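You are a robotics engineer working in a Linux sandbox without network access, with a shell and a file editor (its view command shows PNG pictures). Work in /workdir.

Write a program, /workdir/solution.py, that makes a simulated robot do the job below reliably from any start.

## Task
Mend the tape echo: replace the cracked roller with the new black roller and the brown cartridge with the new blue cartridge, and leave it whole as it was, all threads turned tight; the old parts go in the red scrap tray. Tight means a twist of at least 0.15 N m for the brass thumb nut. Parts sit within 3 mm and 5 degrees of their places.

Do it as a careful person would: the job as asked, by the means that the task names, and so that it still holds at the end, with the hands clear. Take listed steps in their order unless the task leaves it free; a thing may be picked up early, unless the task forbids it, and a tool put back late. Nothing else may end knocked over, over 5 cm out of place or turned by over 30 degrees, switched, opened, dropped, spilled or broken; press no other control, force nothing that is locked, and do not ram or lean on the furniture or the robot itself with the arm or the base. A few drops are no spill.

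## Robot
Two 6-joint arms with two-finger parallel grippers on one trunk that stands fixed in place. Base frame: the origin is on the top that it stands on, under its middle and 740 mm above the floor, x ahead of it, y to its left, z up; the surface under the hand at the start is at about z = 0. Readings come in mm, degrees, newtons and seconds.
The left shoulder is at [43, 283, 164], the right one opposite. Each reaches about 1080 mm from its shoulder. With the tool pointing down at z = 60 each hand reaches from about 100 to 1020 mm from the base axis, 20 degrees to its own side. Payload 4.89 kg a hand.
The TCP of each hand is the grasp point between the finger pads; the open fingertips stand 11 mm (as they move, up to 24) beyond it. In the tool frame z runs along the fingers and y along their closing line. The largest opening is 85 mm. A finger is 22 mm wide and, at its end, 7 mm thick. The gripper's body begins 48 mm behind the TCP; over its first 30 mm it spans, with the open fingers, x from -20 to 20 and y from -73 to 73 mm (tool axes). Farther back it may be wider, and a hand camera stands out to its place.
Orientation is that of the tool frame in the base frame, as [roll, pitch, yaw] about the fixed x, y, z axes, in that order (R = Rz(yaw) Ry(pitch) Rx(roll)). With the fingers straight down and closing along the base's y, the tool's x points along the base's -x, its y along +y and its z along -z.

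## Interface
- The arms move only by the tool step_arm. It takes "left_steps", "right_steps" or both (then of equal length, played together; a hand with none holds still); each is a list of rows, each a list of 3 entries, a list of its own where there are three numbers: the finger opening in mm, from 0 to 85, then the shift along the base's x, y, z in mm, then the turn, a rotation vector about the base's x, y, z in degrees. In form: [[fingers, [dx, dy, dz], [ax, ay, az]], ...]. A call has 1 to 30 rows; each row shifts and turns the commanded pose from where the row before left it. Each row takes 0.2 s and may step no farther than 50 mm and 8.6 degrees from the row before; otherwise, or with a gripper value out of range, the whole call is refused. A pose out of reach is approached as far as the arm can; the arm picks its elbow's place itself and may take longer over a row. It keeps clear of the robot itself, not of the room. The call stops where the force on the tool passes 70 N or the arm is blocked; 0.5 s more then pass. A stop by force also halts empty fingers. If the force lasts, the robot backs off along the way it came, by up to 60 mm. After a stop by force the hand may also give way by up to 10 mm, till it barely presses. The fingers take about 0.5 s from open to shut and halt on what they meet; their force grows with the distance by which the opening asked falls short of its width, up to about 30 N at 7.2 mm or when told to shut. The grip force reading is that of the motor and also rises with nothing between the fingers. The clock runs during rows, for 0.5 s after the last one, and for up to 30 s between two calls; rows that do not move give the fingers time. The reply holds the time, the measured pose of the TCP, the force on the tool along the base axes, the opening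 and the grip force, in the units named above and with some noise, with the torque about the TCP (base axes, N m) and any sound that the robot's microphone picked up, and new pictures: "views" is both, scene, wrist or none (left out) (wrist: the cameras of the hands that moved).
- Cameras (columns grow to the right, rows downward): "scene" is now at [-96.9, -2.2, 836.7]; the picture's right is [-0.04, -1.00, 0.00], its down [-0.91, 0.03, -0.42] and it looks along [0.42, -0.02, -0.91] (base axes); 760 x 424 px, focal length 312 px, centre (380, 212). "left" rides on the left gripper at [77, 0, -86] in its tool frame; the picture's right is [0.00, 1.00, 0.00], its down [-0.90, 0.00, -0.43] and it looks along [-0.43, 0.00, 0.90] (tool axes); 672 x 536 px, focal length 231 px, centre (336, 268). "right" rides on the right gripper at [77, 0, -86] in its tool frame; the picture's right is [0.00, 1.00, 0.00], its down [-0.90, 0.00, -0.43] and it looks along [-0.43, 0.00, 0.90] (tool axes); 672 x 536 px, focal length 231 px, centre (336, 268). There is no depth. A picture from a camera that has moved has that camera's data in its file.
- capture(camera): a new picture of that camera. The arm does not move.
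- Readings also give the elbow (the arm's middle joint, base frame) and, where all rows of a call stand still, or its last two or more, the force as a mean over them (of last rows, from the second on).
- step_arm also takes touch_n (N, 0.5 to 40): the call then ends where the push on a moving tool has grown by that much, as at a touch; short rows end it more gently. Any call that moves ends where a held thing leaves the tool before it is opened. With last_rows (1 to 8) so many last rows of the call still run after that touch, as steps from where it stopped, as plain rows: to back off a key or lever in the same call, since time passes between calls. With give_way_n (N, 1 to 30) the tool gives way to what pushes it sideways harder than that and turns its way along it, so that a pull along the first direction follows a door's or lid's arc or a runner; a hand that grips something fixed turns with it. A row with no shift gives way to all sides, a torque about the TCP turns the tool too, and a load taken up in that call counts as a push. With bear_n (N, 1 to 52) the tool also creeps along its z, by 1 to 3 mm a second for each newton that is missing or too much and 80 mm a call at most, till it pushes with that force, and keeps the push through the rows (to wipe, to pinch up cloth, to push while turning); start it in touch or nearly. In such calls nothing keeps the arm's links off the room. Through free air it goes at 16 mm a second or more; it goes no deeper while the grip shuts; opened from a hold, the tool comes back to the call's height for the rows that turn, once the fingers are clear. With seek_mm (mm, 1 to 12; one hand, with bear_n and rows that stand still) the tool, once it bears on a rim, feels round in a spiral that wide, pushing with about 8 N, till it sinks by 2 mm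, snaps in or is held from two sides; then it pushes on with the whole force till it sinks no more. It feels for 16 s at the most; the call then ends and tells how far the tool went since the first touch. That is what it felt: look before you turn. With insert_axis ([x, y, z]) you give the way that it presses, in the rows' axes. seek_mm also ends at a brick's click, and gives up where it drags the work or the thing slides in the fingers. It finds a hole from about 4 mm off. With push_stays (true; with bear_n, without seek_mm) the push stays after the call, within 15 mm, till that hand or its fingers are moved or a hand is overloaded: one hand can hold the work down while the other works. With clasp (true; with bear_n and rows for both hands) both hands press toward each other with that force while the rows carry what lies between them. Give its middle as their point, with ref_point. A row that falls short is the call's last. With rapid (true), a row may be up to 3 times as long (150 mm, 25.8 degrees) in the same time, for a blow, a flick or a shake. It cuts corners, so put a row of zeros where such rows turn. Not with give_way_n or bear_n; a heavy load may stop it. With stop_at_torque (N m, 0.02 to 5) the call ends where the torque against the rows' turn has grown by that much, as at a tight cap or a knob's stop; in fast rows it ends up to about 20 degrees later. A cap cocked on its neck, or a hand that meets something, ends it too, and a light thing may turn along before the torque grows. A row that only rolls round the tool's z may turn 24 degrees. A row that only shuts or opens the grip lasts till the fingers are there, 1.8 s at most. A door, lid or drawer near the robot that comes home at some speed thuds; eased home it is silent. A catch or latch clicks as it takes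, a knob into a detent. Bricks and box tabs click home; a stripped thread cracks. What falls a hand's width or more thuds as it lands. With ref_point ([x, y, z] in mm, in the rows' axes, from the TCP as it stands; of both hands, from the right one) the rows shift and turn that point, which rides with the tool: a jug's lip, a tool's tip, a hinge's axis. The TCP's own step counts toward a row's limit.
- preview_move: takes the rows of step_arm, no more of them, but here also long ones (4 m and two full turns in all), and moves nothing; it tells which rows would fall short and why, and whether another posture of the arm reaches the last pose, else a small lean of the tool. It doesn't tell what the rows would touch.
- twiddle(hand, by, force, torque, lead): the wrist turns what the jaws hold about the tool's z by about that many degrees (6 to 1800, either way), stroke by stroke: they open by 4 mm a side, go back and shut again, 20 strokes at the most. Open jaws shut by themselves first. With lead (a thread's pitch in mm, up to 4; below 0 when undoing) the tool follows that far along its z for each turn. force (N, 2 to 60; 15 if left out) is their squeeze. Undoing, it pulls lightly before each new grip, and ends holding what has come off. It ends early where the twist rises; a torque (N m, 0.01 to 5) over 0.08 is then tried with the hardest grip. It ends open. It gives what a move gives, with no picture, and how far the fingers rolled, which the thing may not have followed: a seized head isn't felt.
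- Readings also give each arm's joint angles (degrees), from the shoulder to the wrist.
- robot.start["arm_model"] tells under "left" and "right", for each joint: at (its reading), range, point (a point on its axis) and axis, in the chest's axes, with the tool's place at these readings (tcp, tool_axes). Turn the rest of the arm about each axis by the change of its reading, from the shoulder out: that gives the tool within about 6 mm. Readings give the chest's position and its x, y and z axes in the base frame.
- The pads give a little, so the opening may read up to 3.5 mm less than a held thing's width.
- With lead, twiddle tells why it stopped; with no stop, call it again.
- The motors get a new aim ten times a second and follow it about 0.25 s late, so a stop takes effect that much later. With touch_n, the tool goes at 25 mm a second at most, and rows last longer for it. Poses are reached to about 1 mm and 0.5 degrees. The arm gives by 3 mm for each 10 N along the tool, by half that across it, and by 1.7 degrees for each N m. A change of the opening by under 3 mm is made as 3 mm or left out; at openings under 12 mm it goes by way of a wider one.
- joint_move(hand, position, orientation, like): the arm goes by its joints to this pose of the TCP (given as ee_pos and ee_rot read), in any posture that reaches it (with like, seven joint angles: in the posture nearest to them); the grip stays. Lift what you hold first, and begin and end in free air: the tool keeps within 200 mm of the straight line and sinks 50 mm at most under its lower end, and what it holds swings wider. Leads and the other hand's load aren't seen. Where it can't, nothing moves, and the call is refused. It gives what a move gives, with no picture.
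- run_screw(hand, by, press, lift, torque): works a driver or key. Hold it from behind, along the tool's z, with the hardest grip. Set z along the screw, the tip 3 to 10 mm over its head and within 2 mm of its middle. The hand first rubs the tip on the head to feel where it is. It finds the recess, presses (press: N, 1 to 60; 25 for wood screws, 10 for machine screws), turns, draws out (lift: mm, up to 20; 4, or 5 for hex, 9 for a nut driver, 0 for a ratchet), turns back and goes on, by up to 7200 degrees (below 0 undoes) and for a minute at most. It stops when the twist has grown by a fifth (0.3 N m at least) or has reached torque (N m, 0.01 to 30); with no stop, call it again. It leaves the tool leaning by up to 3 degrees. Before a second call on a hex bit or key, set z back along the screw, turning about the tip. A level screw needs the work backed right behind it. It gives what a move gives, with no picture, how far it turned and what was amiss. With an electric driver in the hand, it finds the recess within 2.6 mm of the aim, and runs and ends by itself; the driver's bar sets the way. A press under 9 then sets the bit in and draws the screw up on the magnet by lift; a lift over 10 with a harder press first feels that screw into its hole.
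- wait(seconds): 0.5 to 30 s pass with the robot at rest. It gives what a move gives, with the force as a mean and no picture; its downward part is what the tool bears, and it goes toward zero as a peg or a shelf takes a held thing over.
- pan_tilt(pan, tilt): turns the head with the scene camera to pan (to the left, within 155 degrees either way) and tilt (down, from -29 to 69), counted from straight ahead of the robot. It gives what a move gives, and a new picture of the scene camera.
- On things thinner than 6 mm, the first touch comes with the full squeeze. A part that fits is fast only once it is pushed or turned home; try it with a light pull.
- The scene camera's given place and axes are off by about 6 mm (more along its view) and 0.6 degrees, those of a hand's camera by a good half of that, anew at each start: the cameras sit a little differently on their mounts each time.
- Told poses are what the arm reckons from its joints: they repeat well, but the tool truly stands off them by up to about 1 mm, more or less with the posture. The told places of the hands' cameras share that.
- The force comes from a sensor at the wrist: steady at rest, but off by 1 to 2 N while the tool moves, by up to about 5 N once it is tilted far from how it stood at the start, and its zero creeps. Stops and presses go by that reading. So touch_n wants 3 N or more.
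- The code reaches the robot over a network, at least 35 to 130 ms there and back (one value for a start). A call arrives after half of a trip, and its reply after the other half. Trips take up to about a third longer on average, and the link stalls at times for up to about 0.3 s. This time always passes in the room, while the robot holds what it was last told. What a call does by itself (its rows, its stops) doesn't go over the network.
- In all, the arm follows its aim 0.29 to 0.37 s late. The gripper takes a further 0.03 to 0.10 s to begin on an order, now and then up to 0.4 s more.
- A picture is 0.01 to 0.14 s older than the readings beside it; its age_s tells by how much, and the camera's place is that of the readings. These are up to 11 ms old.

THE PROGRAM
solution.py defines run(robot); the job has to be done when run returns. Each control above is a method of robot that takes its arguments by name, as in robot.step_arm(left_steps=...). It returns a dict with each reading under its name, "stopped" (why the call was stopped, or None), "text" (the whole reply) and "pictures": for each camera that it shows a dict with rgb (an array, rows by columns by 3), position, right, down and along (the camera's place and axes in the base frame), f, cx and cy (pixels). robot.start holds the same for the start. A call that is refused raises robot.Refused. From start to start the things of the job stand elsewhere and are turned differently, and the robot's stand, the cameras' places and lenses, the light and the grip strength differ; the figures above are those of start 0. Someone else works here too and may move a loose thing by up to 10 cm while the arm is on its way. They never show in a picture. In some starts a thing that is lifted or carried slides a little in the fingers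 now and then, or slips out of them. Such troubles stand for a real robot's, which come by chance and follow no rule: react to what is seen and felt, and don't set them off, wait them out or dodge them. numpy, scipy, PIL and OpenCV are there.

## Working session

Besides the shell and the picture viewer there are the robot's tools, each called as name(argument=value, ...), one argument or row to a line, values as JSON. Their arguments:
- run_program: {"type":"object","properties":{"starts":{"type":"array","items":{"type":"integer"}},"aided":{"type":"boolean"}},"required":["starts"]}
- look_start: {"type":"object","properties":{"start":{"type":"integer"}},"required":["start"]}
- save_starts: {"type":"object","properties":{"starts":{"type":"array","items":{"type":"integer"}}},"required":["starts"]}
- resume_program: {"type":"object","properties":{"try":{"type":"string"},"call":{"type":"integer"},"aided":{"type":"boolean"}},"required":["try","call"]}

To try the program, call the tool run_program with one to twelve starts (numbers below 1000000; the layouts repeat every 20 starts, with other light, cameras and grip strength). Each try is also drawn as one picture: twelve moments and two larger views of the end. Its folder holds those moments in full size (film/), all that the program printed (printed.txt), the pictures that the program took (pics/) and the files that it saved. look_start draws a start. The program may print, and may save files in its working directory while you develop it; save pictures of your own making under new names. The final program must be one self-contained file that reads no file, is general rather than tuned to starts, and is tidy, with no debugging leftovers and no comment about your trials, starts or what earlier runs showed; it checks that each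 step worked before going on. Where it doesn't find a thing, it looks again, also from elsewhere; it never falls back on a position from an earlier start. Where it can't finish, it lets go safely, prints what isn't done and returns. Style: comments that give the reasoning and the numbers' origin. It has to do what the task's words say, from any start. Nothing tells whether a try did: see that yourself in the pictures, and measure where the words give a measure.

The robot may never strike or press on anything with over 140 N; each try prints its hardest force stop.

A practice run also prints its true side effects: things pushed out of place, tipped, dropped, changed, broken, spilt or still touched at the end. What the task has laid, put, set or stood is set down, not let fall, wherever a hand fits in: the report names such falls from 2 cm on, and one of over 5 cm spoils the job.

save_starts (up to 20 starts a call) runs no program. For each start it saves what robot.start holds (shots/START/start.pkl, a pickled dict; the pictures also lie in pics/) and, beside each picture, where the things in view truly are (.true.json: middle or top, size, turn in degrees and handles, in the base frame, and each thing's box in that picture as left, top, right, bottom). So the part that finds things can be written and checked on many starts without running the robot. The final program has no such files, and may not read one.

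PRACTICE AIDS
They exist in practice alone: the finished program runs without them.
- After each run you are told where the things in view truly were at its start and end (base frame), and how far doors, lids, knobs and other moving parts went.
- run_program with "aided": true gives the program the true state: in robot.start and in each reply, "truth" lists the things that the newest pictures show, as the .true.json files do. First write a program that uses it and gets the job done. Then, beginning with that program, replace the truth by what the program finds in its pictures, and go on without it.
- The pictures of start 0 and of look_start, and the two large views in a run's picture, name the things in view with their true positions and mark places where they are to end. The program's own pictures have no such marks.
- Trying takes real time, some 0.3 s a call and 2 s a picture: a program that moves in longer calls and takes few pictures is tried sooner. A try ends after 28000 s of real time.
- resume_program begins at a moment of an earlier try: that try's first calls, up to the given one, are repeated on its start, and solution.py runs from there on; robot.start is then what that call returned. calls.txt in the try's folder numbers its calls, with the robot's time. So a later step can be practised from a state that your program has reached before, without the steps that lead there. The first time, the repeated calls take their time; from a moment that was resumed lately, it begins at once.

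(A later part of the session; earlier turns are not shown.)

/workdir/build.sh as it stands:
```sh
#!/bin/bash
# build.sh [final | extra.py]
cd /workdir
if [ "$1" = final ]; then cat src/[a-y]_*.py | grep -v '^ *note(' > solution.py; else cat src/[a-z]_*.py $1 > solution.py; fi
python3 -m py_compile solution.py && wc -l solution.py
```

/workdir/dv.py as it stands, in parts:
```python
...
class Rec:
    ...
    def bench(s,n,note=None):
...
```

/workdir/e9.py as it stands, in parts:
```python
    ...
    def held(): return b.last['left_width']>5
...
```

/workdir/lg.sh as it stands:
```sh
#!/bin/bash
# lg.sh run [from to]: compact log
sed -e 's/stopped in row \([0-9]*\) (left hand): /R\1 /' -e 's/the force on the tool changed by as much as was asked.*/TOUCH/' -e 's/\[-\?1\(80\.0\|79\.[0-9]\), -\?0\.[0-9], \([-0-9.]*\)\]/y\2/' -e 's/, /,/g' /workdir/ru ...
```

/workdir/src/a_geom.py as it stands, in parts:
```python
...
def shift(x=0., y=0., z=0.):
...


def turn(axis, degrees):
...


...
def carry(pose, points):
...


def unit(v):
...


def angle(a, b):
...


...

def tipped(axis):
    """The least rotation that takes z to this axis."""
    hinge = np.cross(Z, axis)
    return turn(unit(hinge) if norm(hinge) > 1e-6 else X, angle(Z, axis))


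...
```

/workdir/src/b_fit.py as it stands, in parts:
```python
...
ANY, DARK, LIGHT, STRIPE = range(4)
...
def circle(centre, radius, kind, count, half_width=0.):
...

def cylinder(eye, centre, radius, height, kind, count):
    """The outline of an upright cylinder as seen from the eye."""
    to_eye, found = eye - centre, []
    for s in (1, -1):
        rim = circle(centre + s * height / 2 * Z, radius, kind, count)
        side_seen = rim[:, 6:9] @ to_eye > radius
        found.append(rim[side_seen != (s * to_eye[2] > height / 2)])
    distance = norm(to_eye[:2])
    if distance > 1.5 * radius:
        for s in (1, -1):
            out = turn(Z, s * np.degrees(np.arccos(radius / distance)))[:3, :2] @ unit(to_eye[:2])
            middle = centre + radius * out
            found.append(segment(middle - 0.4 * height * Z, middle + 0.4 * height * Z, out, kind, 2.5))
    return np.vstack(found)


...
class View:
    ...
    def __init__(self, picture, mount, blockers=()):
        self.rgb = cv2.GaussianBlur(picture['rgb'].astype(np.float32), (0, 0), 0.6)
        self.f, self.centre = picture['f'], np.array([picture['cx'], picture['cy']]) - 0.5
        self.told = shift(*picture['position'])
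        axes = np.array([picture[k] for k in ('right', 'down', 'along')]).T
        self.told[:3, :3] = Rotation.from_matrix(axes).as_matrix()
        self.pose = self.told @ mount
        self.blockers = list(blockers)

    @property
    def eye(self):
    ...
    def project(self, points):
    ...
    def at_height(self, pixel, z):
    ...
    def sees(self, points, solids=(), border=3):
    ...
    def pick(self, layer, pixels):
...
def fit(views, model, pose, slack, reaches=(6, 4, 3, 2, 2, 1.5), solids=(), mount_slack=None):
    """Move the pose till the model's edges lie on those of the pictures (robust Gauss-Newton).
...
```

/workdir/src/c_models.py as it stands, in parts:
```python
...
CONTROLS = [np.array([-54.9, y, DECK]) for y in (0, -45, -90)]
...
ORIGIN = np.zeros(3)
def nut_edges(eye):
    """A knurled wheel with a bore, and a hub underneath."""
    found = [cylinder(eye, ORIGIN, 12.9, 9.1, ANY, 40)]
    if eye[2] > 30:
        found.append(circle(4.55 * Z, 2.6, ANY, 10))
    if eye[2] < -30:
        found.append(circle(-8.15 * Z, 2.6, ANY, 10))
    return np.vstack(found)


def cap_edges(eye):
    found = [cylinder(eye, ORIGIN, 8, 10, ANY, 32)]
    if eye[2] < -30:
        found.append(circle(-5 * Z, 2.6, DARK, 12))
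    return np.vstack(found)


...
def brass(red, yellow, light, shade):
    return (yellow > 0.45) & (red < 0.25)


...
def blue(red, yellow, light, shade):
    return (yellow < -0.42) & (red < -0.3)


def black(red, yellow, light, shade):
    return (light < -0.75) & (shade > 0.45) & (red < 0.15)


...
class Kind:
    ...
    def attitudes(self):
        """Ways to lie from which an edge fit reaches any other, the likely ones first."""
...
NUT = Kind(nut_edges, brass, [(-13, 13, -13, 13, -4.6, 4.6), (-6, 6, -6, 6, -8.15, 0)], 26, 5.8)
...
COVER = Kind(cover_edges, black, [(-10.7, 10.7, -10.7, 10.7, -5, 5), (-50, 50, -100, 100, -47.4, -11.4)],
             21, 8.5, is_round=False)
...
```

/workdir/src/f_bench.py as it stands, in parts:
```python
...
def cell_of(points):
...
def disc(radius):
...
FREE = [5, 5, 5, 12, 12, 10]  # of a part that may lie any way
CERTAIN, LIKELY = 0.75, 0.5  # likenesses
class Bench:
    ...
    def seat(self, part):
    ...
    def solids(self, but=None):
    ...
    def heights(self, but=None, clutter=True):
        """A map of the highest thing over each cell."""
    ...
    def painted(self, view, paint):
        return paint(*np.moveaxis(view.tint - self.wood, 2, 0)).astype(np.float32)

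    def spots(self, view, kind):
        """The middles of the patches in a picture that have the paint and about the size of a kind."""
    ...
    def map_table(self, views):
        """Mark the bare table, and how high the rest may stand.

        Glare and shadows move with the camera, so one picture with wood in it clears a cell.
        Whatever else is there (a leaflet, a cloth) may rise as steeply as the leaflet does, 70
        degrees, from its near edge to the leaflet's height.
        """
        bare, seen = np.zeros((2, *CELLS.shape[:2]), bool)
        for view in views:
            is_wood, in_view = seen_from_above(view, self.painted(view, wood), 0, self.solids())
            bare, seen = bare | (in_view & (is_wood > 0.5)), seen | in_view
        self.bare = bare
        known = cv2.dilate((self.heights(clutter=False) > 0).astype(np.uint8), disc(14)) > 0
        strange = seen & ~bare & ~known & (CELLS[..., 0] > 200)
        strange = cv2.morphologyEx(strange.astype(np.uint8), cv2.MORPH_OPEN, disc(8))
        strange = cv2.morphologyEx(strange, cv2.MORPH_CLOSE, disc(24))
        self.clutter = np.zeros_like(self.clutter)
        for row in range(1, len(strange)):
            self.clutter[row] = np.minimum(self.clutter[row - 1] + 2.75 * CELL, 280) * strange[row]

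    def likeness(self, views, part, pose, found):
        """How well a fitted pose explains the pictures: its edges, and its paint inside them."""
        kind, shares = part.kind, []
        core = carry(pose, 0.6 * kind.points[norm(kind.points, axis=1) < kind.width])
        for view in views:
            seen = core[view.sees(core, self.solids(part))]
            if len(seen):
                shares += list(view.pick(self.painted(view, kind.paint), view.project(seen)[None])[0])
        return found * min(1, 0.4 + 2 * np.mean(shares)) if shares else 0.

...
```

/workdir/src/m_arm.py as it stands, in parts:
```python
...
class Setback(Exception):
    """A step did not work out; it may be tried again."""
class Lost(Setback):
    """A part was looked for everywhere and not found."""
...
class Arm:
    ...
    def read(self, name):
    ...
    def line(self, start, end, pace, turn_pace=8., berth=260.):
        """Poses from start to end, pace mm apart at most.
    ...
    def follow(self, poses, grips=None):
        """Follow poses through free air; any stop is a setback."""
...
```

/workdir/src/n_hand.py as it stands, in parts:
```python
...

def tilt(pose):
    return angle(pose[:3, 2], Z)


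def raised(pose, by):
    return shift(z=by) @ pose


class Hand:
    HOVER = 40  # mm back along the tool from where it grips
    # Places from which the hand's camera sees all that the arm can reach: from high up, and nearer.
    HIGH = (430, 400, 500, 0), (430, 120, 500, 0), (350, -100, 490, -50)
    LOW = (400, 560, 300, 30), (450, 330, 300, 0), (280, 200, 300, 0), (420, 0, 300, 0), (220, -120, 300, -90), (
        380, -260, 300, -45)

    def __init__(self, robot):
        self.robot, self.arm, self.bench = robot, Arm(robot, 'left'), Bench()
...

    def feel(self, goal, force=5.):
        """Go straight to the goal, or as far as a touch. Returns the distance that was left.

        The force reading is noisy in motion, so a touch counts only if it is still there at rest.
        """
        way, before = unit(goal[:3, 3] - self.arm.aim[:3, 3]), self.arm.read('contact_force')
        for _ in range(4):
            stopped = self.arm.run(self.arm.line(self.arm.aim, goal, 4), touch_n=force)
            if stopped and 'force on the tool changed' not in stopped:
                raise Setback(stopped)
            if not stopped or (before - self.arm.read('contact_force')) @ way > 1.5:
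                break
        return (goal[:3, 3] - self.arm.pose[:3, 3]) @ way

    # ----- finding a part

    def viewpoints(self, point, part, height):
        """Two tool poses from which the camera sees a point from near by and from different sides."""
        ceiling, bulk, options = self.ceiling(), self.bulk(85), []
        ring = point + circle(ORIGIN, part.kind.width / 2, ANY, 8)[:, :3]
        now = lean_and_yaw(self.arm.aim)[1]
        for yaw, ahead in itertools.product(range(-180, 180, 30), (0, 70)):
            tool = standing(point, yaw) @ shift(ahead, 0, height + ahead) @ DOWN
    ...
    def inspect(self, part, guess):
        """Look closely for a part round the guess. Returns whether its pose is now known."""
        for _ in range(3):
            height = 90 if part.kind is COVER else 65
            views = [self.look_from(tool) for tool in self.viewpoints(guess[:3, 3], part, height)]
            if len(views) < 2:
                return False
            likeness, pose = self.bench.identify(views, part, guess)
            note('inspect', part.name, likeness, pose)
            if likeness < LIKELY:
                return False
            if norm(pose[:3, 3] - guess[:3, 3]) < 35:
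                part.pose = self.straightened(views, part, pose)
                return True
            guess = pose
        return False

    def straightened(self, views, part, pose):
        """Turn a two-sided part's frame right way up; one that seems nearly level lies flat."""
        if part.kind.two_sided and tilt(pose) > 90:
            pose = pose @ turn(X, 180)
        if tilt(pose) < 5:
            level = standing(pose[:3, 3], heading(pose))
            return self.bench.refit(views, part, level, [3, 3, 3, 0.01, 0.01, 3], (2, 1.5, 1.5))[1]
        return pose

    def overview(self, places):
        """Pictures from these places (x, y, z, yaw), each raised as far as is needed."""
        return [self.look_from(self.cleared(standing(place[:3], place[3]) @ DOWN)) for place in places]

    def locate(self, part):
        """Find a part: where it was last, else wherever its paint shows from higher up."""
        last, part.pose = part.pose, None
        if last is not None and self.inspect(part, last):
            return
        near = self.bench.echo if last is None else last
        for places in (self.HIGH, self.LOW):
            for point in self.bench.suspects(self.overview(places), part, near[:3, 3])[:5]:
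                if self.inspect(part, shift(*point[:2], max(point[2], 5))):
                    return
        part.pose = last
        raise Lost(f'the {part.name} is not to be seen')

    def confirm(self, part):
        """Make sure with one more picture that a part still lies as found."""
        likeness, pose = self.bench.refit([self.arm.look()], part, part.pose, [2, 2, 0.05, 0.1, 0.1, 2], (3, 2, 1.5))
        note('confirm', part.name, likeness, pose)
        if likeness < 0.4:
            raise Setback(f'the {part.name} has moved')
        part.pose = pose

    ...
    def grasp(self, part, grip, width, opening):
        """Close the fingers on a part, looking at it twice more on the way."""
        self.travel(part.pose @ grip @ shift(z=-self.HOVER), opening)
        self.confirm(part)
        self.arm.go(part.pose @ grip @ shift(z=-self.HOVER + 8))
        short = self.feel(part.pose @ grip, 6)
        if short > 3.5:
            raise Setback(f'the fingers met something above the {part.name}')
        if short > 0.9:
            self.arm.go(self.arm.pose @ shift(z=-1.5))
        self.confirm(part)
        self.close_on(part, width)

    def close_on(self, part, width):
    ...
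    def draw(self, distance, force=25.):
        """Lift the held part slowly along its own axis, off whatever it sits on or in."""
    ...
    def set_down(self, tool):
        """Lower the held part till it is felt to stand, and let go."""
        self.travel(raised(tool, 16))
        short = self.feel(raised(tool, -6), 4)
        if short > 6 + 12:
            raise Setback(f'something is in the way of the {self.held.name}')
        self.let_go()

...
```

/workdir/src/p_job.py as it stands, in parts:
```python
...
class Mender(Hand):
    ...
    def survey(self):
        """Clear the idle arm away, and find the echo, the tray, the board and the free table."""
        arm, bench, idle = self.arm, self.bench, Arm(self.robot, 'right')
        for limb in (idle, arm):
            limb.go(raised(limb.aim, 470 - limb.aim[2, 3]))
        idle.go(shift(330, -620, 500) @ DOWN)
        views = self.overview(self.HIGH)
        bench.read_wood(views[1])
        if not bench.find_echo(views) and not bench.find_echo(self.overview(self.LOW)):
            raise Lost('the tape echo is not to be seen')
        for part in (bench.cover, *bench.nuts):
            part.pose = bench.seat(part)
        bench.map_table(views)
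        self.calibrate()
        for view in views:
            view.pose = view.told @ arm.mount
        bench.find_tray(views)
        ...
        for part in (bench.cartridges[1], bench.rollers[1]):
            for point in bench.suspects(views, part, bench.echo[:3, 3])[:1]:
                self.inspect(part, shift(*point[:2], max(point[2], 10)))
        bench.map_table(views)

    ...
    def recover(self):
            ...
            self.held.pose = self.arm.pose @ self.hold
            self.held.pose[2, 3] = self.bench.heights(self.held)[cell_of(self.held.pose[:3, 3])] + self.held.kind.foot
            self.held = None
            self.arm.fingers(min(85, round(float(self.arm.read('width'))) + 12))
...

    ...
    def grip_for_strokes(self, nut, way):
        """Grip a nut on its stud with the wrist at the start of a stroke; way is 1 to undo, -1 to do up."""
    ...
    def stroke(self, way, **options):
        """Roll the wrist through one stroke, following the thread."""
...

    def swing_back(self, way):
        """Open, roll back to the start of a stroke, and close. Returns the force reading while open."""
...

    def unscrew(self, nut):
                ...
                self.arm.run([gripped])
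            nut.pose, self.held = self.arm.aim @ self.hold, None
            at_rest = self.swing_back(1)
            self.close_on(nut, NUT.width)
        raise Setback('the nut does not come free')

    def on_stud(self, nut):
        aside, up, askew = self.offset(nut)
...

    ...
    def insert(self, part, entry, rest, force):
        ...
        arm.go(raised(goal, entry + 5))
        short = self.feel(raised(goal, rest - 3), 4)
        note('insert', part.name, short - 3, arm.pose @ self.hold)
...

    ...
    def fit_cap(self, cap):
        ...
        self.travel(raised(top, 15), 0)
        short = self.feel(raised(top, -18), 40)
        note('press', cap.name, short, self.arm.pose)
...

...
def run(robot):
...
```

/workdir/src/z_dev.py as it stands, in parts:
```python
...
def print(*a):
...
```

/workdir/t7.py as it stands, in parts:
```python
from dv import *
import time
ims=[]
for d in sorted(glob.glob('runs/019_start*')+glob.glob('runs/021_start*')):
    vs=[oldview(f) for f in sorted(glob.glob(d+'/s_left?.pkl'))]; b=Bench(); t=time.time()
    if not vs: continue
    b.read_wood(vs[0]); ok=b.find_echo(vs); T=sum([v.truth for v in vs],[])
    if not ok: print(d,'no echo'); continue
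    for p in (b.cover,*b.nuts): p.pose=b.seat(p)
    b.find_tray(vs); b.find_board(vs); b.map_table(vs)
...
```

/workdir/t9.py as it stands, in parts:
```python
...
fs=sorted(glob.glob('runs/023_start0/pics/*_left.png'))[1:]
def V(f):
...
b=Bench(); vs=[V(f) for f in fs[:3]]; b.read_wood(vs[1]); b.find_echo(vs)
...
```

View /workdir/v/a.png

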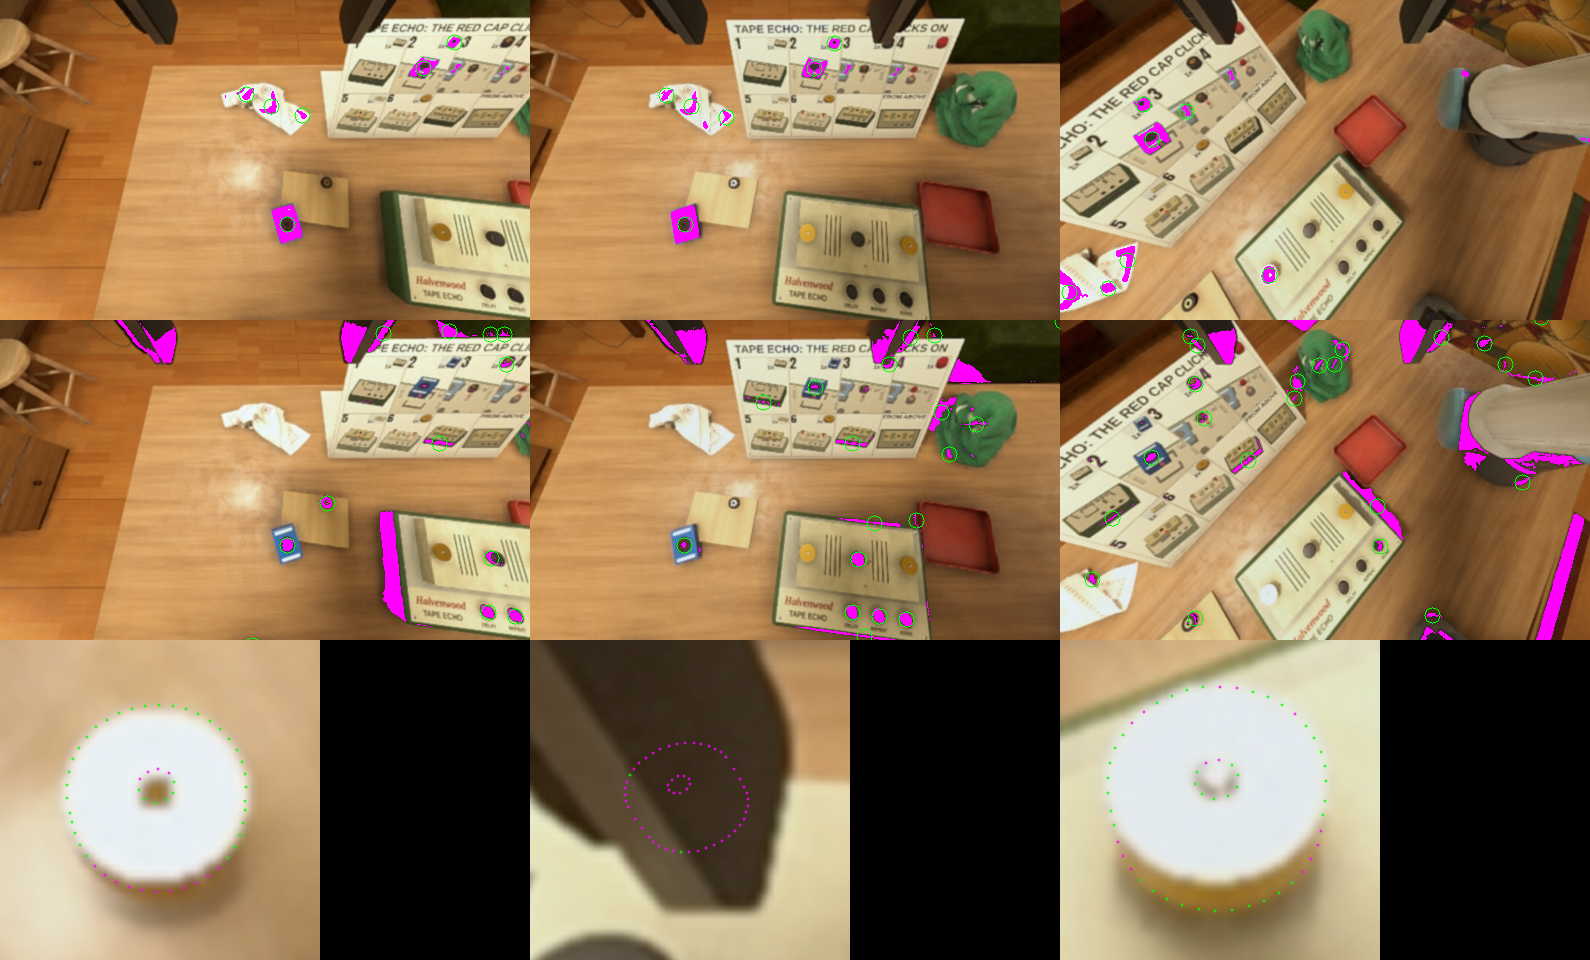

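```bash
cd /workdir && cat > ed.py <<'E'
"""tiny edit helpers"""
def sub(f,old,new,n=1):
    p='/workdir/src/'+f; s=open(p).read(); assert old in s,(f,old[:60]); open(p,'w').write(s.replace(old,new) if n==0 else s.replace(old,new,n))
def between(f,a,b,new):
    p='/workdir/src/'+f; s=open(p).read(); i=s.index(a); j=len(s) if b is None else s.index(b,i+1); open(p,'w').write(s[:i]+new+s[j:])
E
python3 - <<'E'
from ed import *
sub('b_fit.py','''def cylinder(eye, centre, radius, height, kind, count):
    """The outline of an upright cylinder as seen from the eye."""''','''def cylinder(eye, centre, radius, height, kind, count, crease=False):
    """The outline of an upright cylinder as seen from the eye; with crease, all the near face's rim."""''')
sub('b_fit.py','''        found.append(rim[side_seen != (s * to_eye[2] > height / 2)])
''','''        face_seen = s * to_eye[2] > height / 2
        found.append(rim[(side_seen != face_seen) | (face_seen and crease)])
''')
sub('c_models.py','cylinder(eye, ORIGIN, 12.9, 9.1, ANY, 40)','cylinder(eye, ORIGIN, 12.9, 9.1, ANY, 40, crease=True)')
sub('c_models.py','cylinder(eye, ORIGIN, 8, 10, ANY, 32)','cylinder(eye, ORIGIN, 8, 10, ANY, 32, crease=True)')
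sub('c_models.py','''    return (yellow > 0.45) & (red < 0.25)
''','''    glaring = (yellow < -0.33) & (light > 0.25)
    return ((yellow > 0.45) & (red < 0.25)) | glaring
''')
sub('c_models.py','(yellow < -0.42) & (red < -0.3)','(yellow < -0.42) & (red < -0.3) & (light < 0.3)')
sub('c_models.py','(light < -0.75) & (shade > 0.45) & (red < 0.15)','(light < -0.45) & (shade > 0.4) & (red < 0.15)')
between('f_bench.py','    def likeness(',None,'''    def paint_share(self, views, part, points):
        """For each row of points, how many show the part's paint in the pictures that see them."""
        flat, painted, seen = points.reshape(-1, 3), 0, 0
        for view in views:
            in_view = view.sees(flat, self.solids(part))
            painted += in_view * view.pick(self.painted(view, part.kind.paint), view.project(points)).ravel()
            seen += in_view
        painted, seen = (count.reshape(points.shape[:2]).sum(1) for count in (painted, seen))
        return painted / np.maximum(seen, 1.5 * points.shape[1])

    def suspects(self, views, part, near):
        """Points where a part might rest, going by its paint; the likeliest first."""
        kind, found = part.kind, []
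        ground = self.heights(part, clutter=False)
        highest = cv2.dilate(ground, disc(100 if kind is COVER else kind.width / 2)) + kind.foot + 16
        on_table = cv2.dilate((self.bare | (ground > 0)).astype(np.uint8), disc(44)) > 0
        decoys = [other.pose[:3, 3] for other in self.parts if other.pose is not None and other is not part]
        decoys += list(carry(self.echo, CONTROLS))
        patch = circle(ORIGIN, 0.36 * kind.width, ANY, 10)[:, :3]
        for view in views:
            for spot in self.spots(view, kind):
                points = np.array([view.at_height(spot, z) for z in np.arange(kind.foot - 2, 200, 3)])
                cells = cell_of(points)
                points = points[on_table[cells] & (points[:, 2] < highest[cells]) & view.sees(points, self.solids(part))]
                if len(points):
                    shares = self.paint_share(views, part, points[:, None] + patch)
                    best = points[shares > shares.max() - 0.02].mean(0)
                    found.append((shares.max() - norm((best - near)[:2]) / 1500, best))
        chosen = []
        for _, point in sorted(found, key=lambda pair: -pair[0]):
            if all(norm((point - other)[:2]) > 14 for other in chosen + decoys):
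                chosen.append(point)
        return chosen

    def refit(self, views, part, guess, slack, reaches=(5, 4, 3, 2, 2, 1.5)):
        """Fit a part to the pictures. Returns how like it they are, by edges and paint, and the pose."""
        kind = part.kind
        pose, found = fit(views, kind.edges, guess, slack, reaches, self.solids(part))
        core = carry(pose, 0.7 * kind.points[norm(kind.points, axis=1) < kind.width])
        return found * min(1, 0.4 + 2 * self.paint_share(views, part, core[None])[0]), pose

    def settle(self, views, part, guess):
        """Fit a part freely; if it comes out nearly level, lying flat is the likelier."""
        likeness, pose = self.refit(views, part, guess, FREE)
        if part.kind.two_sided and tilt(pose) > 90:
            pose = pose @ turn(X, 180)
        if min(tilt(pose), 180 - tilt(pose)) < 16:
            level = shift(*pose[:3, 3]) @ inv(tipped(pose[:3, 2] * np.sign(pose[2, 2]))) @ shift(*-pose[:3, 3]) @ pose
            flat = self.refit(views, part, level, [4, 4, 4, 0.01, 0.01, 4], (3, 2, 2, 1.5))
            if flat[0] > likeness - 0.07:
                return flat
        return likeness, pose

    def identify(self, views, part, guess):
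        """The likeness and pose of a part near the guess: as guessed, on its seat, or lying any way."""
        def starts():
            yield guess
            if norm((self.seat(part) - guess)[:2, 3]) < 20:
                yield from (raised(self.seat(part), up) for up in (0, 5))
            for point in self.suspects(views, part, guess[:3, 3])[:3]:
                yield from (shift(*point) @ attitude for attitude in part.kind.attitudes())

        best = 0, guess
        for start in starts():
            best = max(best, self.settle(views, part, start), key=lambda pair: pair[0])
            if best[0] > CERTAIN:
                break
        return best
''')
sub('f_bench.py','''        return paint(*np.moveaxis(view.tint - self.wood, 2, 0)).astype(np.float32)
''','''        if paint not in view.masks:
            view.masks[paint] = paint(*np.moveaxis(view.tint - self.wood, 2, 0)).astype(np.float32)
        return view.masks[paint]
''')
sub('b_fit.py','''        self.blockers = list(blockers)
''','''        self.blockers, self.masks = list(blockers), {}
''')
between('n_hand.py','def tilt(','class Hand','')
sub('a_geom.py','def tipped(axis):','''def tilt(pose):
    return angle(pose[:3, 2], Z)


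def raised(pose, by):
    return shift(z=by) @ pose


def tipped(axis):''')
between('n_hand.py','    def straightened(','    def overview','')
sub('n_hand.py','part.pose = self.straightened(views, part, pose)','part.pose = pose')
between('n_hand.py','    def feel(','    # ----- finding','''    def feel(self, goal, force=5., expected=0., pace=4.):
        """Go straight to the goal, or as far as a touch. Returns the distance that was left.

        The force reading is noisy in motion, so a touch that comes earlier than expected mm from
        the goal counts only if it comes again at the same place.
        """
        way, left = unit(goal[:3, 3] - self.arm.aim[:3, 3]), np.inf
        for _ in range(4):
            stopped = self.arm.run(self.arm.line(self.arm.aim, goal, pace), touch_n=force)
            if stopped and 'force on the tool changed' not in stopped:
                raise Setback(stopped)
            before, left = left, (goal[:3, 3] - self.arm.pose[:3, 3]) @ way
            if not stopped or left < expected or before - left < 0.7:
                break
        return left

''')
sub('n_hand.py','short = self.feel(part.pose @ grip, 6)','short = self.feel(part.pose @ grip, 6, 2)')
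sub('n_hand.py','short = self.feel(raised(tool, -6), 4)','short = self.feel(raised(tool, -6), 4, 9)')
sub('p_job.py','short = self.feel(raised(goal, rest - 3), 4)','short = self.feel(raised(goal, rest - 3), 4, 5)')
sub('p_job.py','short = self.feel(raised(top, -18), 40)','short = self.feel(raised(top, -18), 40, 99)')
between('p_job.py','    def swing_back(','    def on_stud','''    def swing_back(self, nut, way):
        """Open, roll back to the start of a stroke, and grip again."""
        start = self.arm.aim
        nut.pose, self.held = start @ self.hold, None
        back = [start @ turn(Z, way * share * self.STROKE) for share in np.arange(15) / 14]
        self.arm.follow(back, [36] * len(back))
        self.close_on(nut, NUT.width)

    def unscrew(self, nut):
        """Turn a nut till a light pull finds it free, and lift it off its stud."""
        self.grip_for_strokes(nut, 1)
        for _ in range(14):
            if self.stroke(1):
                raise Setback('the nut could not be turned')
            gripped = self.arm.aim
            if self.feel(raised(gripped, 5), 5, 99, pace=1) < 1.2:
                return self.draw(16, 12)
            self.arm.run([gripped])
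            self.swing_back(nut, 1)
        raise Setback('the nut does not come free')

''')
sub('p_job.py','''            nut.pose, self.held = self.arm.aim @ self.hold, None
            self.swing_back(-1)
            self.close_on(nut, NUT.width)
''','''            self.swing_back(nut, -1)
''')
sub('p_job.py','''            self.held.pose[2, 3] = self.bench.heights(self.held)[cell_of(self.held.pose[:3, 3])] + self.held.kind.foot
''','''            ground = self.bench.heights(self.held, clutter=False)[cell_of(self.held.pose[:3, 3])]
            self.held.pose[2, 3] = min(self.held.pose[2, 3], ground + self.held.kind.foot)
''')
sub('p_job.py','''            for point in bench.suspects(views, part, bench.echo[:3, 3])[:1]:
                self.inspect(part, shift(*point[:2], max(point[2], 10)))
''','''            self.search(part, views, bench.board if bench.board is not None else bench.echo)
''')
between('n_hand.py','    def locate(','    def confirm','''    def search(self, part, views, near):
        return any(self.inspect(part, shift(*point)) for point in self.bench.suspects(views, part, near[:3, 3])[:4])

    def locate(self, part):
        """Find a part: where it was last, else wherever its paint shows from higher up."""
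        last, part.pose = part.pose, None
        if last is not None and self.inspect(part, last):
            return
        for places in (self.HIGH, self.LOW):
            if self.search(part, self.overview(places), self.bench.echo if last is None else last):
                return
        raise Lost(f'the {part.name} is not to be seen')

''')
E
python3 - <<'E'
s=open('/workdir/t9.py').read()
s=s[:s.index('ims=[]')]+'''
import time
for part in (b.cartridges[1],b.rollers[1]):
    t=time.time(); S=b.suspects(vs,part,b.board[:3,3]); print(part.name,np.array(S)[:6].round().tolist(),time.time()-t)
    part.pose=shift(*S[0])
for ks,g,p in (((18,19),shift(423,83,8),b.nuts[0]),((14,15),shift(295,99,124),b.nuts[0]),((20,21),shift(277,-70,124),b.nuts[1])):
    v2=[V(fs[k]) for k in ks]; l,P=b.identify(v2,p,g); print(l,P[:3,3],tilt(P),tilt(b.refit(v2,p,g,FREE)[1]))
'''
open('/workdir/t9.py','w').write(s)
E
python3 t9.py; ./build.sh
```

```text
['006', '008', '011', '014', '016', '019', '021', '023', '026', '029', '031', '034', '036', '039', '041', '044', '048', '052', '107', '109', '111', '114', '117', '121']
blue cartridge [[299.0, 354.0, 23.0], [678.0, -48.0, 14.0], [678.0, 67.0, 16.0], [703.0, 133.0, 16.0], [804.0, 99.0, 12.0], [701.0, 36.0, 16.0]] 0.041448116302490234
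new roller [[378.0, 259.0, 12.0], [894.0, -199.0, 6.0], [522.0, -17.0, 18.0], [123.0, -394.0, 10.0], [517.0, -41.0, 16.0], [300.0, 326.0, 20.0]] 0.31731128692626953
0.8850529580150035 [422.38  82.81   7.51] 4.272281960896979e-05 4.66514803924717
0.8486809886689926 [294.89  99.17 123.78] 9.70564533693422e-05 2.9940721594102406
0.9480082509872297 [276.68 -69.71 123.8 ] 7.35534791597867e-05 1.560163158461397
1622 solution.py
```

```bash
cd /workdir && python3 - <<'E'
from ed import *
sub('f_bench.py','''        self.bare = bare
''','')
sub('f_bench.py','''        self.clutter = np.zeros_like(self.clutter)
''','''        self.bare, self.clutter = bare & (strange == 0), np.zeros_like(self.clutter)
''')
E
./build.sh
```

```text
1621 solution.py
```

run_program(
  starts=[0,2,12,9],
  aided=true,
)

```text
start 0: the program ran to its end; ended at 50 s after 26 calls; force stops 0; side effects: none; picture: runs/024_start0/film.png
truly, at the start (base frame, mm): green tape echo middle [259.0, 18.0, 65.0], turned -96.0 degrees; new black roller middle [379.0, 260.0, 15.0], turned -101.0 degrees; blue cartridge middle [300.0, 354.0, 17.0], turned -74.0 degrees; cream head cover middle [287.0, 15.0, 107.0], turned -96.0 degrees; brass thumb nut middle [296.0, 99.0, 122.0], turned -96.0 degrees; brass thumb nut middle [277.0, -70.0, 122.0], turned -96.0 degrees; scrap tray top [314.0, -225.0, 4.0], turned -99.0 degrees; tape echo leaflet middle [580.0, 30.0, 133.0], turned -90.0 degrees; green t-shirt middle [566.0, -347.0, 34.0], its own corners (two of the hem, then the upper outer ends) [[497.0, -347.0, 2.0], [554.0, -347.0, 1.0], [594.0, -441.0, 1.0], [507.0, -265.0, 5.0]], the middle of its top edge [657.0, -353.0, 2.0], 21% lying open; red scrap tray middle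 [314.0, -225.0, 13.0], turned -99.0 degrees; napkin middle [582.0, 412.0, 18.0], its own corners [[606.0, 521.0, 1.0], [562.0, 439.0, 2.0], [546.0, 280.0, 1.0], [634.0, 389.0, 1.0]], 26% lying open; spares board middle [347.0, 288.0, 4.0], turned -97.0 degrees
truly, at the end (base frame, mm): green tape echo middle [259.0, 18.0, 65.0], turned -96.0 degrees; new black roller middle [379.0, 260.0, 15.0], turned -101.0 degrees; blue cartridge middle [300.0, 354.0, 17.0], turned -74.0 degrees; cream head cover middle [287.0, 15.0, 107.0], turned -96.0 degrees; brass thumb nut middle [296.0, 99.0, 122.0], turned -96.0 degrees; brass thumb nut middle [277.0, -70.0, 122.0], turned -96.0 degrees; scrap tray top [314.0, -225.0, 4.0], turned -99.0 degrees; red scrap tray middle [314.0, -225.0, 13.0], turned -99.0 degrees; green t-shirt middle [566.0, -347.0, 34.0], its own corners (two of the hem, then the upper outer ends) [[497.0, -347.0, 2.0], [554.0, -347.0, 1.0], [594.0, -441.0, 1.0], [507.0, -265.0, 5.0]], the middle of its top edge [657.0, -353.0, 2.0], 21% lying open; tape echo leaflet middle [580.0, 30.0, 133.0], turned -90.0 degrees
Stopped: out of reach. Not done: take off the left thumb nut; take off the right thumb nut; take off the cover; pull off the red cap; scrap the cracked roller; fit the new roller; click on the red cap; scrap the brown cartridge; fit the blue cartridge; put on the cover; tighten the left thumb nut; tighten the right thumb nut.

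start 2: the program ran to its end; ended at 459 s after 229 calls; force stops 0; side effects: none; picture: runs/024_start2/film.png
truly, at the start (base frame, mm): green tape echo middle [253.0, 31.0, 65.0], turned -100.0 degrees; new black roller middle [367.0, 203.0, 13.0], turned 81.0 degrees; blue cartridge middle [453.0, 232.0, 18.0], turned -48.0 degrees; cream head cover middle [281.0, 27.0, 107.0], turned -100.0 degrees; brass thumb nut middle [295.0, 111.0, 122.0], turned -100.0 degrees; brass thumb nut middle [266.0, -57.0, 122.0], turned -100.0 degrees; scrap tray top [435.0, -223.0, 4.0], turned -95.0 degrees; green t-shirt middle [616.0, -347.0, 34.0], its own corners (two of the hem, then the upper outer ends) [[547.0, -347.0, 2.0], [604.0, -347.0, 1.0], [644.0, -441.0, 1.0], [557.0, -265.0, 5.0]], the middle of its top edge [707.0, -353.0, 2.0], 21% lying open; spares board middle [403.0, 280.0, 4.0], turned -93.0 degrees; red scrap tray middle [435.0, -223.0, 13.0], turned -95.0 degrees; tape echo leaflet middle [631.0, 32.0, 133.0], turned -90.0 degrees; napkin middle [632.0, 412.0, 18.0], its own corners [[656.0, 521.0, 1.0], [612.0, 439.0, 2.0], [596.0, 280.0, 1.0], [684.0, 389.0, 1.0]], 26% lying open
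truly, at the end (base frame, mm): green tape echo middle [253.0, 32.0, 65.0], turned -100.0 degrees; new black roller middle [367.0, 203.0, 13.0], turned 81.0 degrees; blue cartridge middle [453.0, 232.0, 18.0], turned -48.0 degrees; red roller cap middle [264.0, -197.0, 6.0], turned -89.0 degrees; brass thumb nut middle [441.0, 94.0, 7.0], turned -158.0 degrees; brass thumb nut middle [416.0, -60.0, 7.0], turned -97.0 degrees; cracked roller middle [258.0, -7.0, 90.0], turned -100.0 degrees; brown cartridge middle [286.0, 59.0, 90.0], turned -100.0 degrees; scrap tray top [435.0, -223.0, 4.0], turned -95.0 degrees; red scrap tray middle [435.0, -223.0, 13.0], turned -95.0 degrees; green t-shirt middle [616.0, -347.0, 34.0], its own corners (two of the hem, then the upper outer ends) [[547.0, -347.0, 2.0], [604.0, -347.0, 1.0], [644.0, -441.0, 1.0], [557.0, -265.0, 5.0]], the middle of its top edge [707.0, -353.0, 2.0], 21% lying open; tape echo leaflet middle [631.0, 32.0, 133.0], turned -90.0 degrees
left thumb nut: the nut does not come free; trying again
red cap: out of reach; trying again
red cap: out of reach; trying again
red cap: out of reach; trying again
red cap: out of reach; trying again
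red cap: out of reach; trying again
red cap: out of reach; trying again
red cap: out of reach; trying again
Stopped: the red cap could not be handled. Not done: pull off the red cap; scrap the cracked roller; fit the new roller; click on the red cap; scrap the brown cartridge; fit the blue cartridge; put on the cover; tighten the left thumb nut; tighten the right thumb nut.

start 12: the program ran to its end; ended at 574 s after 304 calls; force stops 0; side effects: echo fit leaflet on the floor; picture: runs/024_start12/film.png
truly, at the start (base frame, mm): green tape echo middle [189.0, 36.0, 65.0], turned -77.0 degrees; new black roller middle [215.0, 283.0, 15.0], turned 73.0 degrees; blue cartridge middle [243.0, 353.0, 16.0], turned 75.0 degrees; cream head cover middle [216.0, 42.0, 107.0], turned -77.0 degrees; brass thumb nut middle [197.0, 125.0, 122.0], turned -77.0 degrees; brass thumb nut middle [235.0, -41.0, 122.0], turned -77.0 degrees; scrap tray top [226.0, -229.0, 4.0], turned -108.0 degrees; tape echo leaflet middle [430.0, 30.0, 133.0], turned -90.0 degrees; napkin middle [432.0, 412.0, 18.0], its own corners [[456.0, 521.0, 1.0], [412.0, 439.0, 2.0], [396.0, 280.0, 1.0], [484.0, 389.0, 1.0]], 26% lying open; green t-shirt middle [416.0, -347.0, 34.0], its own corners (two of the hem, then the upper outer ends) [[347.0, -347.0, 2.0], [404.0, -347.0, 1.0], [445.0, -441.0, 1.0], [357.0, -265.0, 5.0]], the middle of its top edge [507.0, -352.0, 2.0], 21% lying open
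truly, at the end (base frame, mm): green tape echo middle [190.0, 37.0, 65.0], turned -76.0 degrees; new black roller middle [215.0, 283.0, 15.0], turned 73.0 degrees; blue cartridge middle [243.0, 353.0, 16.0], turned 75.0 degrees; cream head cover middle [328.0, 532.0, 27.0], turned -75.0 degrees; red roller cap middle [408.0, -52.0, 6.0], turned -89.0 degrees; brass thumb nut middle [288.0, 236.0, 7.0], turned -157.0 degrees; brass thumb nut middle [360.0, -171.0, 7.0], turned -113.0 degrees; cracked roller middle [513.0, -268.0, 7.0], turned -74.0 degrees; brown cartridge middle [209.0, 74.0, 90.0], turned -76.0 degrees; scrap tray top [226.0, -229.0, 4.0], turned -108.0 degrees; red scrap tray middle [226.0, -229.0, 13.0], turned -108.0 degrees; green t-shirt middle [416.0, -347.0, 34.0], its own corners (two of the hem, then the upper outer ends) [[347.0, -347.0, 2.0], [404.0, -347.0, 1.0], [445.0, -441.0, 1.0], [357.0, -265.0, 5.0]], the middle of its top edge [507.0, -352.0, 2.0], 21% lying open
cracked roller: out of reach; trying again
cracked roller: out of reach; trying again
cracked roller: out of reach; trying again
Stopped: the cracked roller is not to be seen. Not done: scrap the cracked roller; fit the new roller; click on the red cap; scrap the brown cartridge; fit the blue cartridge; put on the cover; tighten the left thumb nut; tighten the right thumb nut.

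start 9: the program ran to its end; ended at 567 s after 289 calls; force stops 0; side effects: none; picture: runs/024_start9/film.png
truly, at the start (base frame, mm): green tape echo middle [242.0, -60.0, 65.0], turned -88.0 degrees; new black roller middle [408.0, 124.0, 15.0], turned -78.0 degrees; blue cartridge middle [393.0, 232.0, 18.0], turned 169.0 degrees; cream head cover middle [270.0, -59.0, 107.0], turned -88.0 degrees; brass thumb nut middle [267.0, 26.0, 122.0], turned -88.0 degrees; brass thumb nut middle [273.0, -144.0, 122.0], turned -88.0 degrees; scrap tray top [380.0, -320.0, 4.0], turned -105.0 degrees; green t-shirt middle [616.0, -447.0, 34.0], its own corners (two of the hem, then the upper outer ends) [[547.0, -447.0, 2.0], [604.0, -447.0, 1.0], [644.0, -541.0, 1.0], [557.0, -365.0, 5.0]], the middle of its top edge [707.0, -453.0, 2.0], 21% lying open; tape echo leaflet middle [633.0, -78.0, 133.0], turned -91.0 degrees; red scrap tray middle [380.0, -320.0, 13.0], turned -105.0 degrees; spares board middle [370.0, 177.0, 4.0], turned -96.0 degrees
truly, at the end (base frame, mm): green tape echo middle [246.0, -58.0, 65.0], turned -86.0 degrees; new black roller middle [408.0, 124.0, 15.0], turned -78.0 degrees; blue cartridge middle [393.0, 232.0, 18.0], turned 169.0 degrees; cream head cover middle [273.0, -56.0, 107.0], turned -86.0 degrees; brass thumb nut middle [226.0, 156.0, 7.0], turned -158.0 degrees; brass thumb nut middle [279.0, -141.0, 127.0], turned -65.0 degrees; scrap tray top [380.0, -320.0, 4.0], turned -105.0 degrees; red scrap tray middle [380.0, -320.0, 13.0], turned -105.0 degrees
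left thumb nut: the nut does not come free; trying again
right thumb nut: the nut does not come free; trying again
right thumb nut: stopped in row 5 (left hand): the held thing left the tool; the commanded pose is now the measured one; trying again
right thumb nut: stopped in row 5 (left hand): the held thing left the tool; the commanded pose is now the measured one; trying again
right thumb nut: stopped in row 5 (left hand): the held thing left the tool; the commanded pose is now the measured one; trying again
right thumb nut: stopped in row 5 (left hand): the held thing left the tool; the commanded pose is now the measured one; trying again
right thumb nut: stopped in row 5 (left hand): the held thing left the tool; the commanded pose is now the measured one; trying again
right thumb nut: stopped in row 5 (left hand): the held thing left the tool; the commanded pose is now the measured one; trying again
Stopped: the right thumb nut could not be handled. Not done: take off the right thumb nut; take off the cover; pull off the red cap; scrap the cracked roller; fit the new roller; click on the red cap; scrap the brown cartridge; fit the blue cartridge; put on the cover; tighten the left thumb nut; tighten the right thumb nut.
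```

```bash
cd /workdir; ./lg.sh 024_start0 20 26; echo; ./lg.sh 024_start2 20 135 | grep -v "step 1[45] \|step [13] "; echo;  ./lg.sh 024_start2 190 215
```

```text
20 t38 step 14 [275.6,47.9,215.0] y-96.3 F [0.2,-0.1,0.0] w 85.2 
  * 21 calibrate echo 0.94 [257.9  17.8  -0.4] tilt 0.0 yaw -6.1 | err [-1.1 -0.2 -0.4] t0 y-96.0 [-4.45 -1.48  1.43  0.4   0.3   0.12]
22 t44 step 20 [334.0,293.2,156.8] y120.0 F [0.1,-0.2,0.0] w 85.2 
24 t48 step 24 [213.9,-183.3,116.1] y157.7 F [0.3,0.0,0.3] w 85.2  left hand out of reach,approached as far as the arm can: row 15 (row 15: the arm would meet the other arm; sh
PRINT Stopped: out of reach. Not done: take off the left thumb nut; take off the right thumb nut; take off the cover; pull off the red cap; scrap the cracked roller; fit the new roller; click on the r
25 t49 step 3 [213.9,-183.2,123.2] y157.7 F [-0.1,0.1,-0.2] w 85.2  left hand out of reach,approached as far as the arm can: row 2 (row 2: the arm would meet the other arm; shor
26 t50 step 7 [214.0,-183.2,123.0] y157.7 F [0.4,-0.1,-0.2] w 85.2  left hand out of reach,approached as far as the arm can: row 1 (row 1: the arm would meet the other arm; shor
cpu 7.8402934360000005

  * 21 calibrate echo 0.94 [253.6  31.2   0. ] tilt 0.0 yaw -9.9 | err [0.6 0.2 0. ] t0 y-100.0 [-2.   -3.44  0.2  -0.06  0.27  0.19]
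24 t47 step 13 [449.4,234.6,164.9] y-179.7 F [0.1,0.1,0.3] w 85.3 
  * 25 inspect blue cartridge 0.88 [453.3 232.   17.4] tilt 12.7 yaw 42.4 | err [ 0.3  0.  -0.6] t12 y-48.0
26 t51 step 10 [366.8,201.6,80.4] y-120.1 F [0.4,0.3,0.2] w 85.3 
28 t54 step 10 [366.6,201.7,113.1] y-180.0 F [-0.1,-0.3,-0.4] w 85.3 
  * 29 inspect new roller 0.59 [368.5 202.7  10.4] tilt 0.0 yaw -0.0 | err [ 1.5 -0.3 -2.6] t39 y81.0
30 t58 step 7 [295.1,110.6,189.4] y-179.9 F [-0.4,0.2,-0.4] w 85.3 
32 t60 step 10 [295.1,110.7,189.2] y120.1 F [0.1,0.3,0.3] w 85.3 
  * 33 inspect left thumb nut 0.83 [295.1 110.2 124.2] tilt 0.0 yaw -9.9 | err [ 0.1 -0.8  0.6] t0 y-100.0
34 t65 step 19 [295.2,110.1,183.0] y-12.9 F [-0.1,-0.1,0.3] w 38.5 
  * 35 confirm left thumb nut 0.88 [295.6 110.4 124.2] tilt 0.0 yaw -9.9 | err [ 0.6 -0.6  0.6] t0 y-100.0
36 t67 step 2 [295.5,111.0,174.8] y-12.9 F [-0.3,-0.3,0.0] w 38.5 
37 t69 step 8 touch_n=6 [295.3,110.5,143.4] y-12.9 F [-0.5,-0.2,-0.4] w 38.5 
  * 38 confirm left thumb nut 0.93 [295.  110.4 124.2] tilt 0.0 yaw -9.9 | err [ 0.  -0.6  0.6] t0 y-100.0
41 t76 step 5 touch_n=5 [295.0,110.4,144.1] y-52.6 F [-0.3,-0.4,-1.2] w 26.0 R4 TOUCH
46 t88 step 5 touch_n=5 [295.6,109.9,143.8] y-52.6 F [-0.8,-1.0,0.1] w 25.5 R4 TOUCH
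51 t100 step 5 touch_n=5 [295.7,109.7,144.7] y-52.2 F [-1.0,-5.1,-0.4] w 23.9 R4 TOUCH
56 t112 step 5 touch_n=5 [295.3,110.4,145.3] y-53.3 F [-1.3,-4.5,-0.1] w 23.9 R4 TOUCH
61 t124 step 5 touch_n=5 [294.8,110.4,146.1] y-54.0 F [-0.3,-3.2,0.1] w 23.9 R4 TOUCH
66 t136 step 5 touch_n=5 [294.9,111.2,146.9] [179.1,1.2,-53.5] F [-0.8,-1.9,0.0] w 23.9 R4 TOUCH
71 t148 step 5 touch_n=5 [295.5,111.1,148.4] [179.2,1.5,-53.5] F [-0.7,-1.3,-0.5] w 23.9 R4 TOUCH
76 t161 step 5 touch_n=5 [296.2,110.8,149.6] [179.4,1.7,-53.6] F [-0.4,-0.6,-0.4] w 23.9 R5 TOUCH
81 t173 step 5 touch_n=5 [296.5,110.7,150.5] [179.2,1.5,-53.6] F [-0.3,-0.8,-0.5] w 23.9 R5 TOUCH
86 t186 step 5 touch_n=5 [296.0,111.2,150.9] [179.4,1.6,-53.6] F [-1.1,-0.7,-0.5] w 23.9 R5 TOUCH
91 t198 step 5 touch_n=5 [296.2,110.9,152.4] [179.4,1.8,-53.8] F [-0.3,-0.8,-0.4] w 23.9 R5 TOUCH
96 t211 step 5 touch_n=5 [296.1,111.4,152.9] [179.4,1.8,-53.7] F [-0.6,-1.0,-1.0] w 23.9 R5 TOUCH
101 t223 step 5 touch_n=5 [296.2,111.2,153.4] [179.3,1.5,-53.8] F [-0.1,-0.5,-0.8] w 23.9 R5 TOUCH
106 t236 step 5 touch_n=5 [296.1,111.3,154.5] [179.3,1.8,-53.6] F [-0.6,-0.8,-1.0] w 23.9 R5 TOUCH
PRINT left thumb nut: the nut does not come free; trying again
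112 t252 step 30 [428.4,94.6,64.7] y-154.6 F [-1.3,-0.2,-1.0] w 23.9 
113 t254 step 6 [440.5,93.2,48.6] y-135.3 F [-1.0,-0.2,-0.4] w 23.9 
114 t256 step 6 touch_n=4 [440.2,93.5,31.4] y-135.4 F [-1.1,-0.3,0.3] w 23.9 R6 TOUCH
116 t260 step 4 [439.2,93.5,71.7] y-134.9 F [-0.7,-0.3,-0.6] w 36.4 
117 t262 step 8 [440.3,92.2,71.7] y-179.7 F [-0.8,-0.9,-0.2] w 85.3 
119 t265 step 10 [440.2,92.0,71.5] y120.3 F [-1.0,-0.8,-0.5] w 85.3 
  * 120 inspect left thumb nut 0.90 [441.5  93.2   8. ] tilt 0.0 yaw 44.6 | err [ 0.5 -0.8 -0.6] t0 y-158.0
  * 120 done take off the left thumb nut  
121 t268 step 12 [266.4,-57.8,189.0] y-179.6 F [-0.3,-0.6,-0.6] w 85.3 
123 t271 step 10 [266.4,-57.9,189.3] y120.4 F [-0.7,-0.5,-0.2] w 85.3 
  * 124 inspect right thumb nut 0.93 [267.5 -56.6 123.8] tilt 0.0 yaw -9.9 | err [ 0.5 -0.6  0.2] t0 y-100.0
125 t277 step 21 [267.6,-57.1,182.3] y-31.2 F [-0.8,-0.9,-0.4] w 38.0 
  * 126 confirm right thumb nut 0.94 [267.1 -56.4 123.8] tilt 0.0 yaw -9.9 | err [ 0.1 -0.4  0.2] t0 y-100.0
127 t278 step 2 [267.2,-56.7,174.1] y-31.1 F [-0.7,-0.5,-0.2] w 38.0 
128 t280 step 9 touch_n=6 [267.4,-57.0,142.2] y-31.1 F [-1.4,-1.0,-0.1] w 38.0 
  * 129 confirm right thumb nut 0.91 [267.3 -56.2 123.8] tilt 0.0 yaw -9.9 | err [ 0.3 -0.2  0.2] t0 y-100.0
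132 t287 step 5 touch_n=5 [267.0,-56.9,143.0] y-71.3 F [-1.0,-0.3,-0.5] w 23.9 R3 TOUCH

190 t407 step 4 [360.1,484.2,103.5] y-179.9 F [-1.0,-0.4,-0.9] w 33.5 
191 t409 step 4 [360.1,483.8,137.0] y-179.9 F [-1.4,-0.4,-0.9] w 85.3 
193 t411 step 6 [360.1,483.9,136.9] y-120.2 F [-0.7,-0.7,-0.6] w 85.3 
  * 194 inspect cover 0.99 [359.4 483.6  47.3] tilt 0.0 yaw 0.2 | err [ 0.4 -0.4 -0.1] t0 y-90.0
  * 194 done take off the cover  
195 t415 step 15 [257.5,-8.3,166.4] y179.9 F [-0.7,-0.5,-0.5] w 85.3 
197 t418 step 10 [258.2,-8.2,166.9] y-119.9 F [-0.7,0.0,-0.9] w 85.3 
  * 198 inspect red cap 0.88 [259.   -7.4 101.2] tilt 4.8 yaw -10.0 | err [ 1.  -0.4 -0.3] t0 y-100.0
200 t422 step 14 [263.4,-4.9,163.1] [-177.0,-3.5,170.2] F [-0.9,-0.9,-0.2] w 30.4 
  * 201 confirm red cap 0.84 [258.7  -7.6 101.2] tilt 4.8 yaw -10.0 | err [ 0.8 -0.5 -0.3] t0 y-100.0
202 t423 step 2 [262.3,-5.9,154.6] [-177.0,-3.5,170.2] F [-0.5,-0.5,-0.4] w 30.4 
203 t426 step 8 touch_n=6 [260.9,-7.5,122.8] [-177.1,-3.5,170.2] F [-0.7,-0.6,-0.3] w 30.4 
  * 204 confirm red cap 0.76 [258.5  -7.6 101.3] tilt 4.8 yaw -10.0 | err [ 0.6 -0.6 -0.2] t0 y-100.0
205 t428 step 3 [260.7,-6.7,123.0] [-177.2,-3.4,170.3] F [1.8,1.4,-0.4] w 16.1 
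206 t430 step 6 touch_n=40 [260.3,-7.1,147.1] [-177.1,-3.5,170.2] F [-0.8,-0.2,-1.0] w 16.1  heard: pop
208 t434 step 18 [264.8,-197.0,43.0] y-179.9 F [-0.8,-0.2,-0.3] w 16.1 
209 t436 step 6 touch_n=4 [265.2,-197.2,27.1] y-179.9 F [-0.8,-0.7,0.0] w 16.1 R6 TOUCH
210 t438 step 3 [265.2,-197.2,27.0] y-179.9 F [-0.5,-0.6,-0.2] w 28.1 
211 t440 step 4 [265.0,-196.7,67.1] y-179.9 F [-1.0,-0.5,-0.7] w 28.1 
212 t441 step 4 [263.9,-196.6,70.8] y-179.9 F [-0.6,-0.3,-0.4] w 85.3 
214 t443 step 10 [263.9,-196.7,70.7] y-148.8 F [-0.8,-0.7,-0.4] w 85.3  left hand out of reach,approached as far as the arm can: row 6 (row 6: the arm would meet the other arm; shor
PRINT red cap: out of reach; trying again
215 t444 step 4 [263.9,-196.7,70.7] y-148.8 F [-0.8,-0.5,-0.6] w 85.3  left hand out of reach,approached as far as the arm can: row 1 (row 1: the arm would meet the other arm; shor
```

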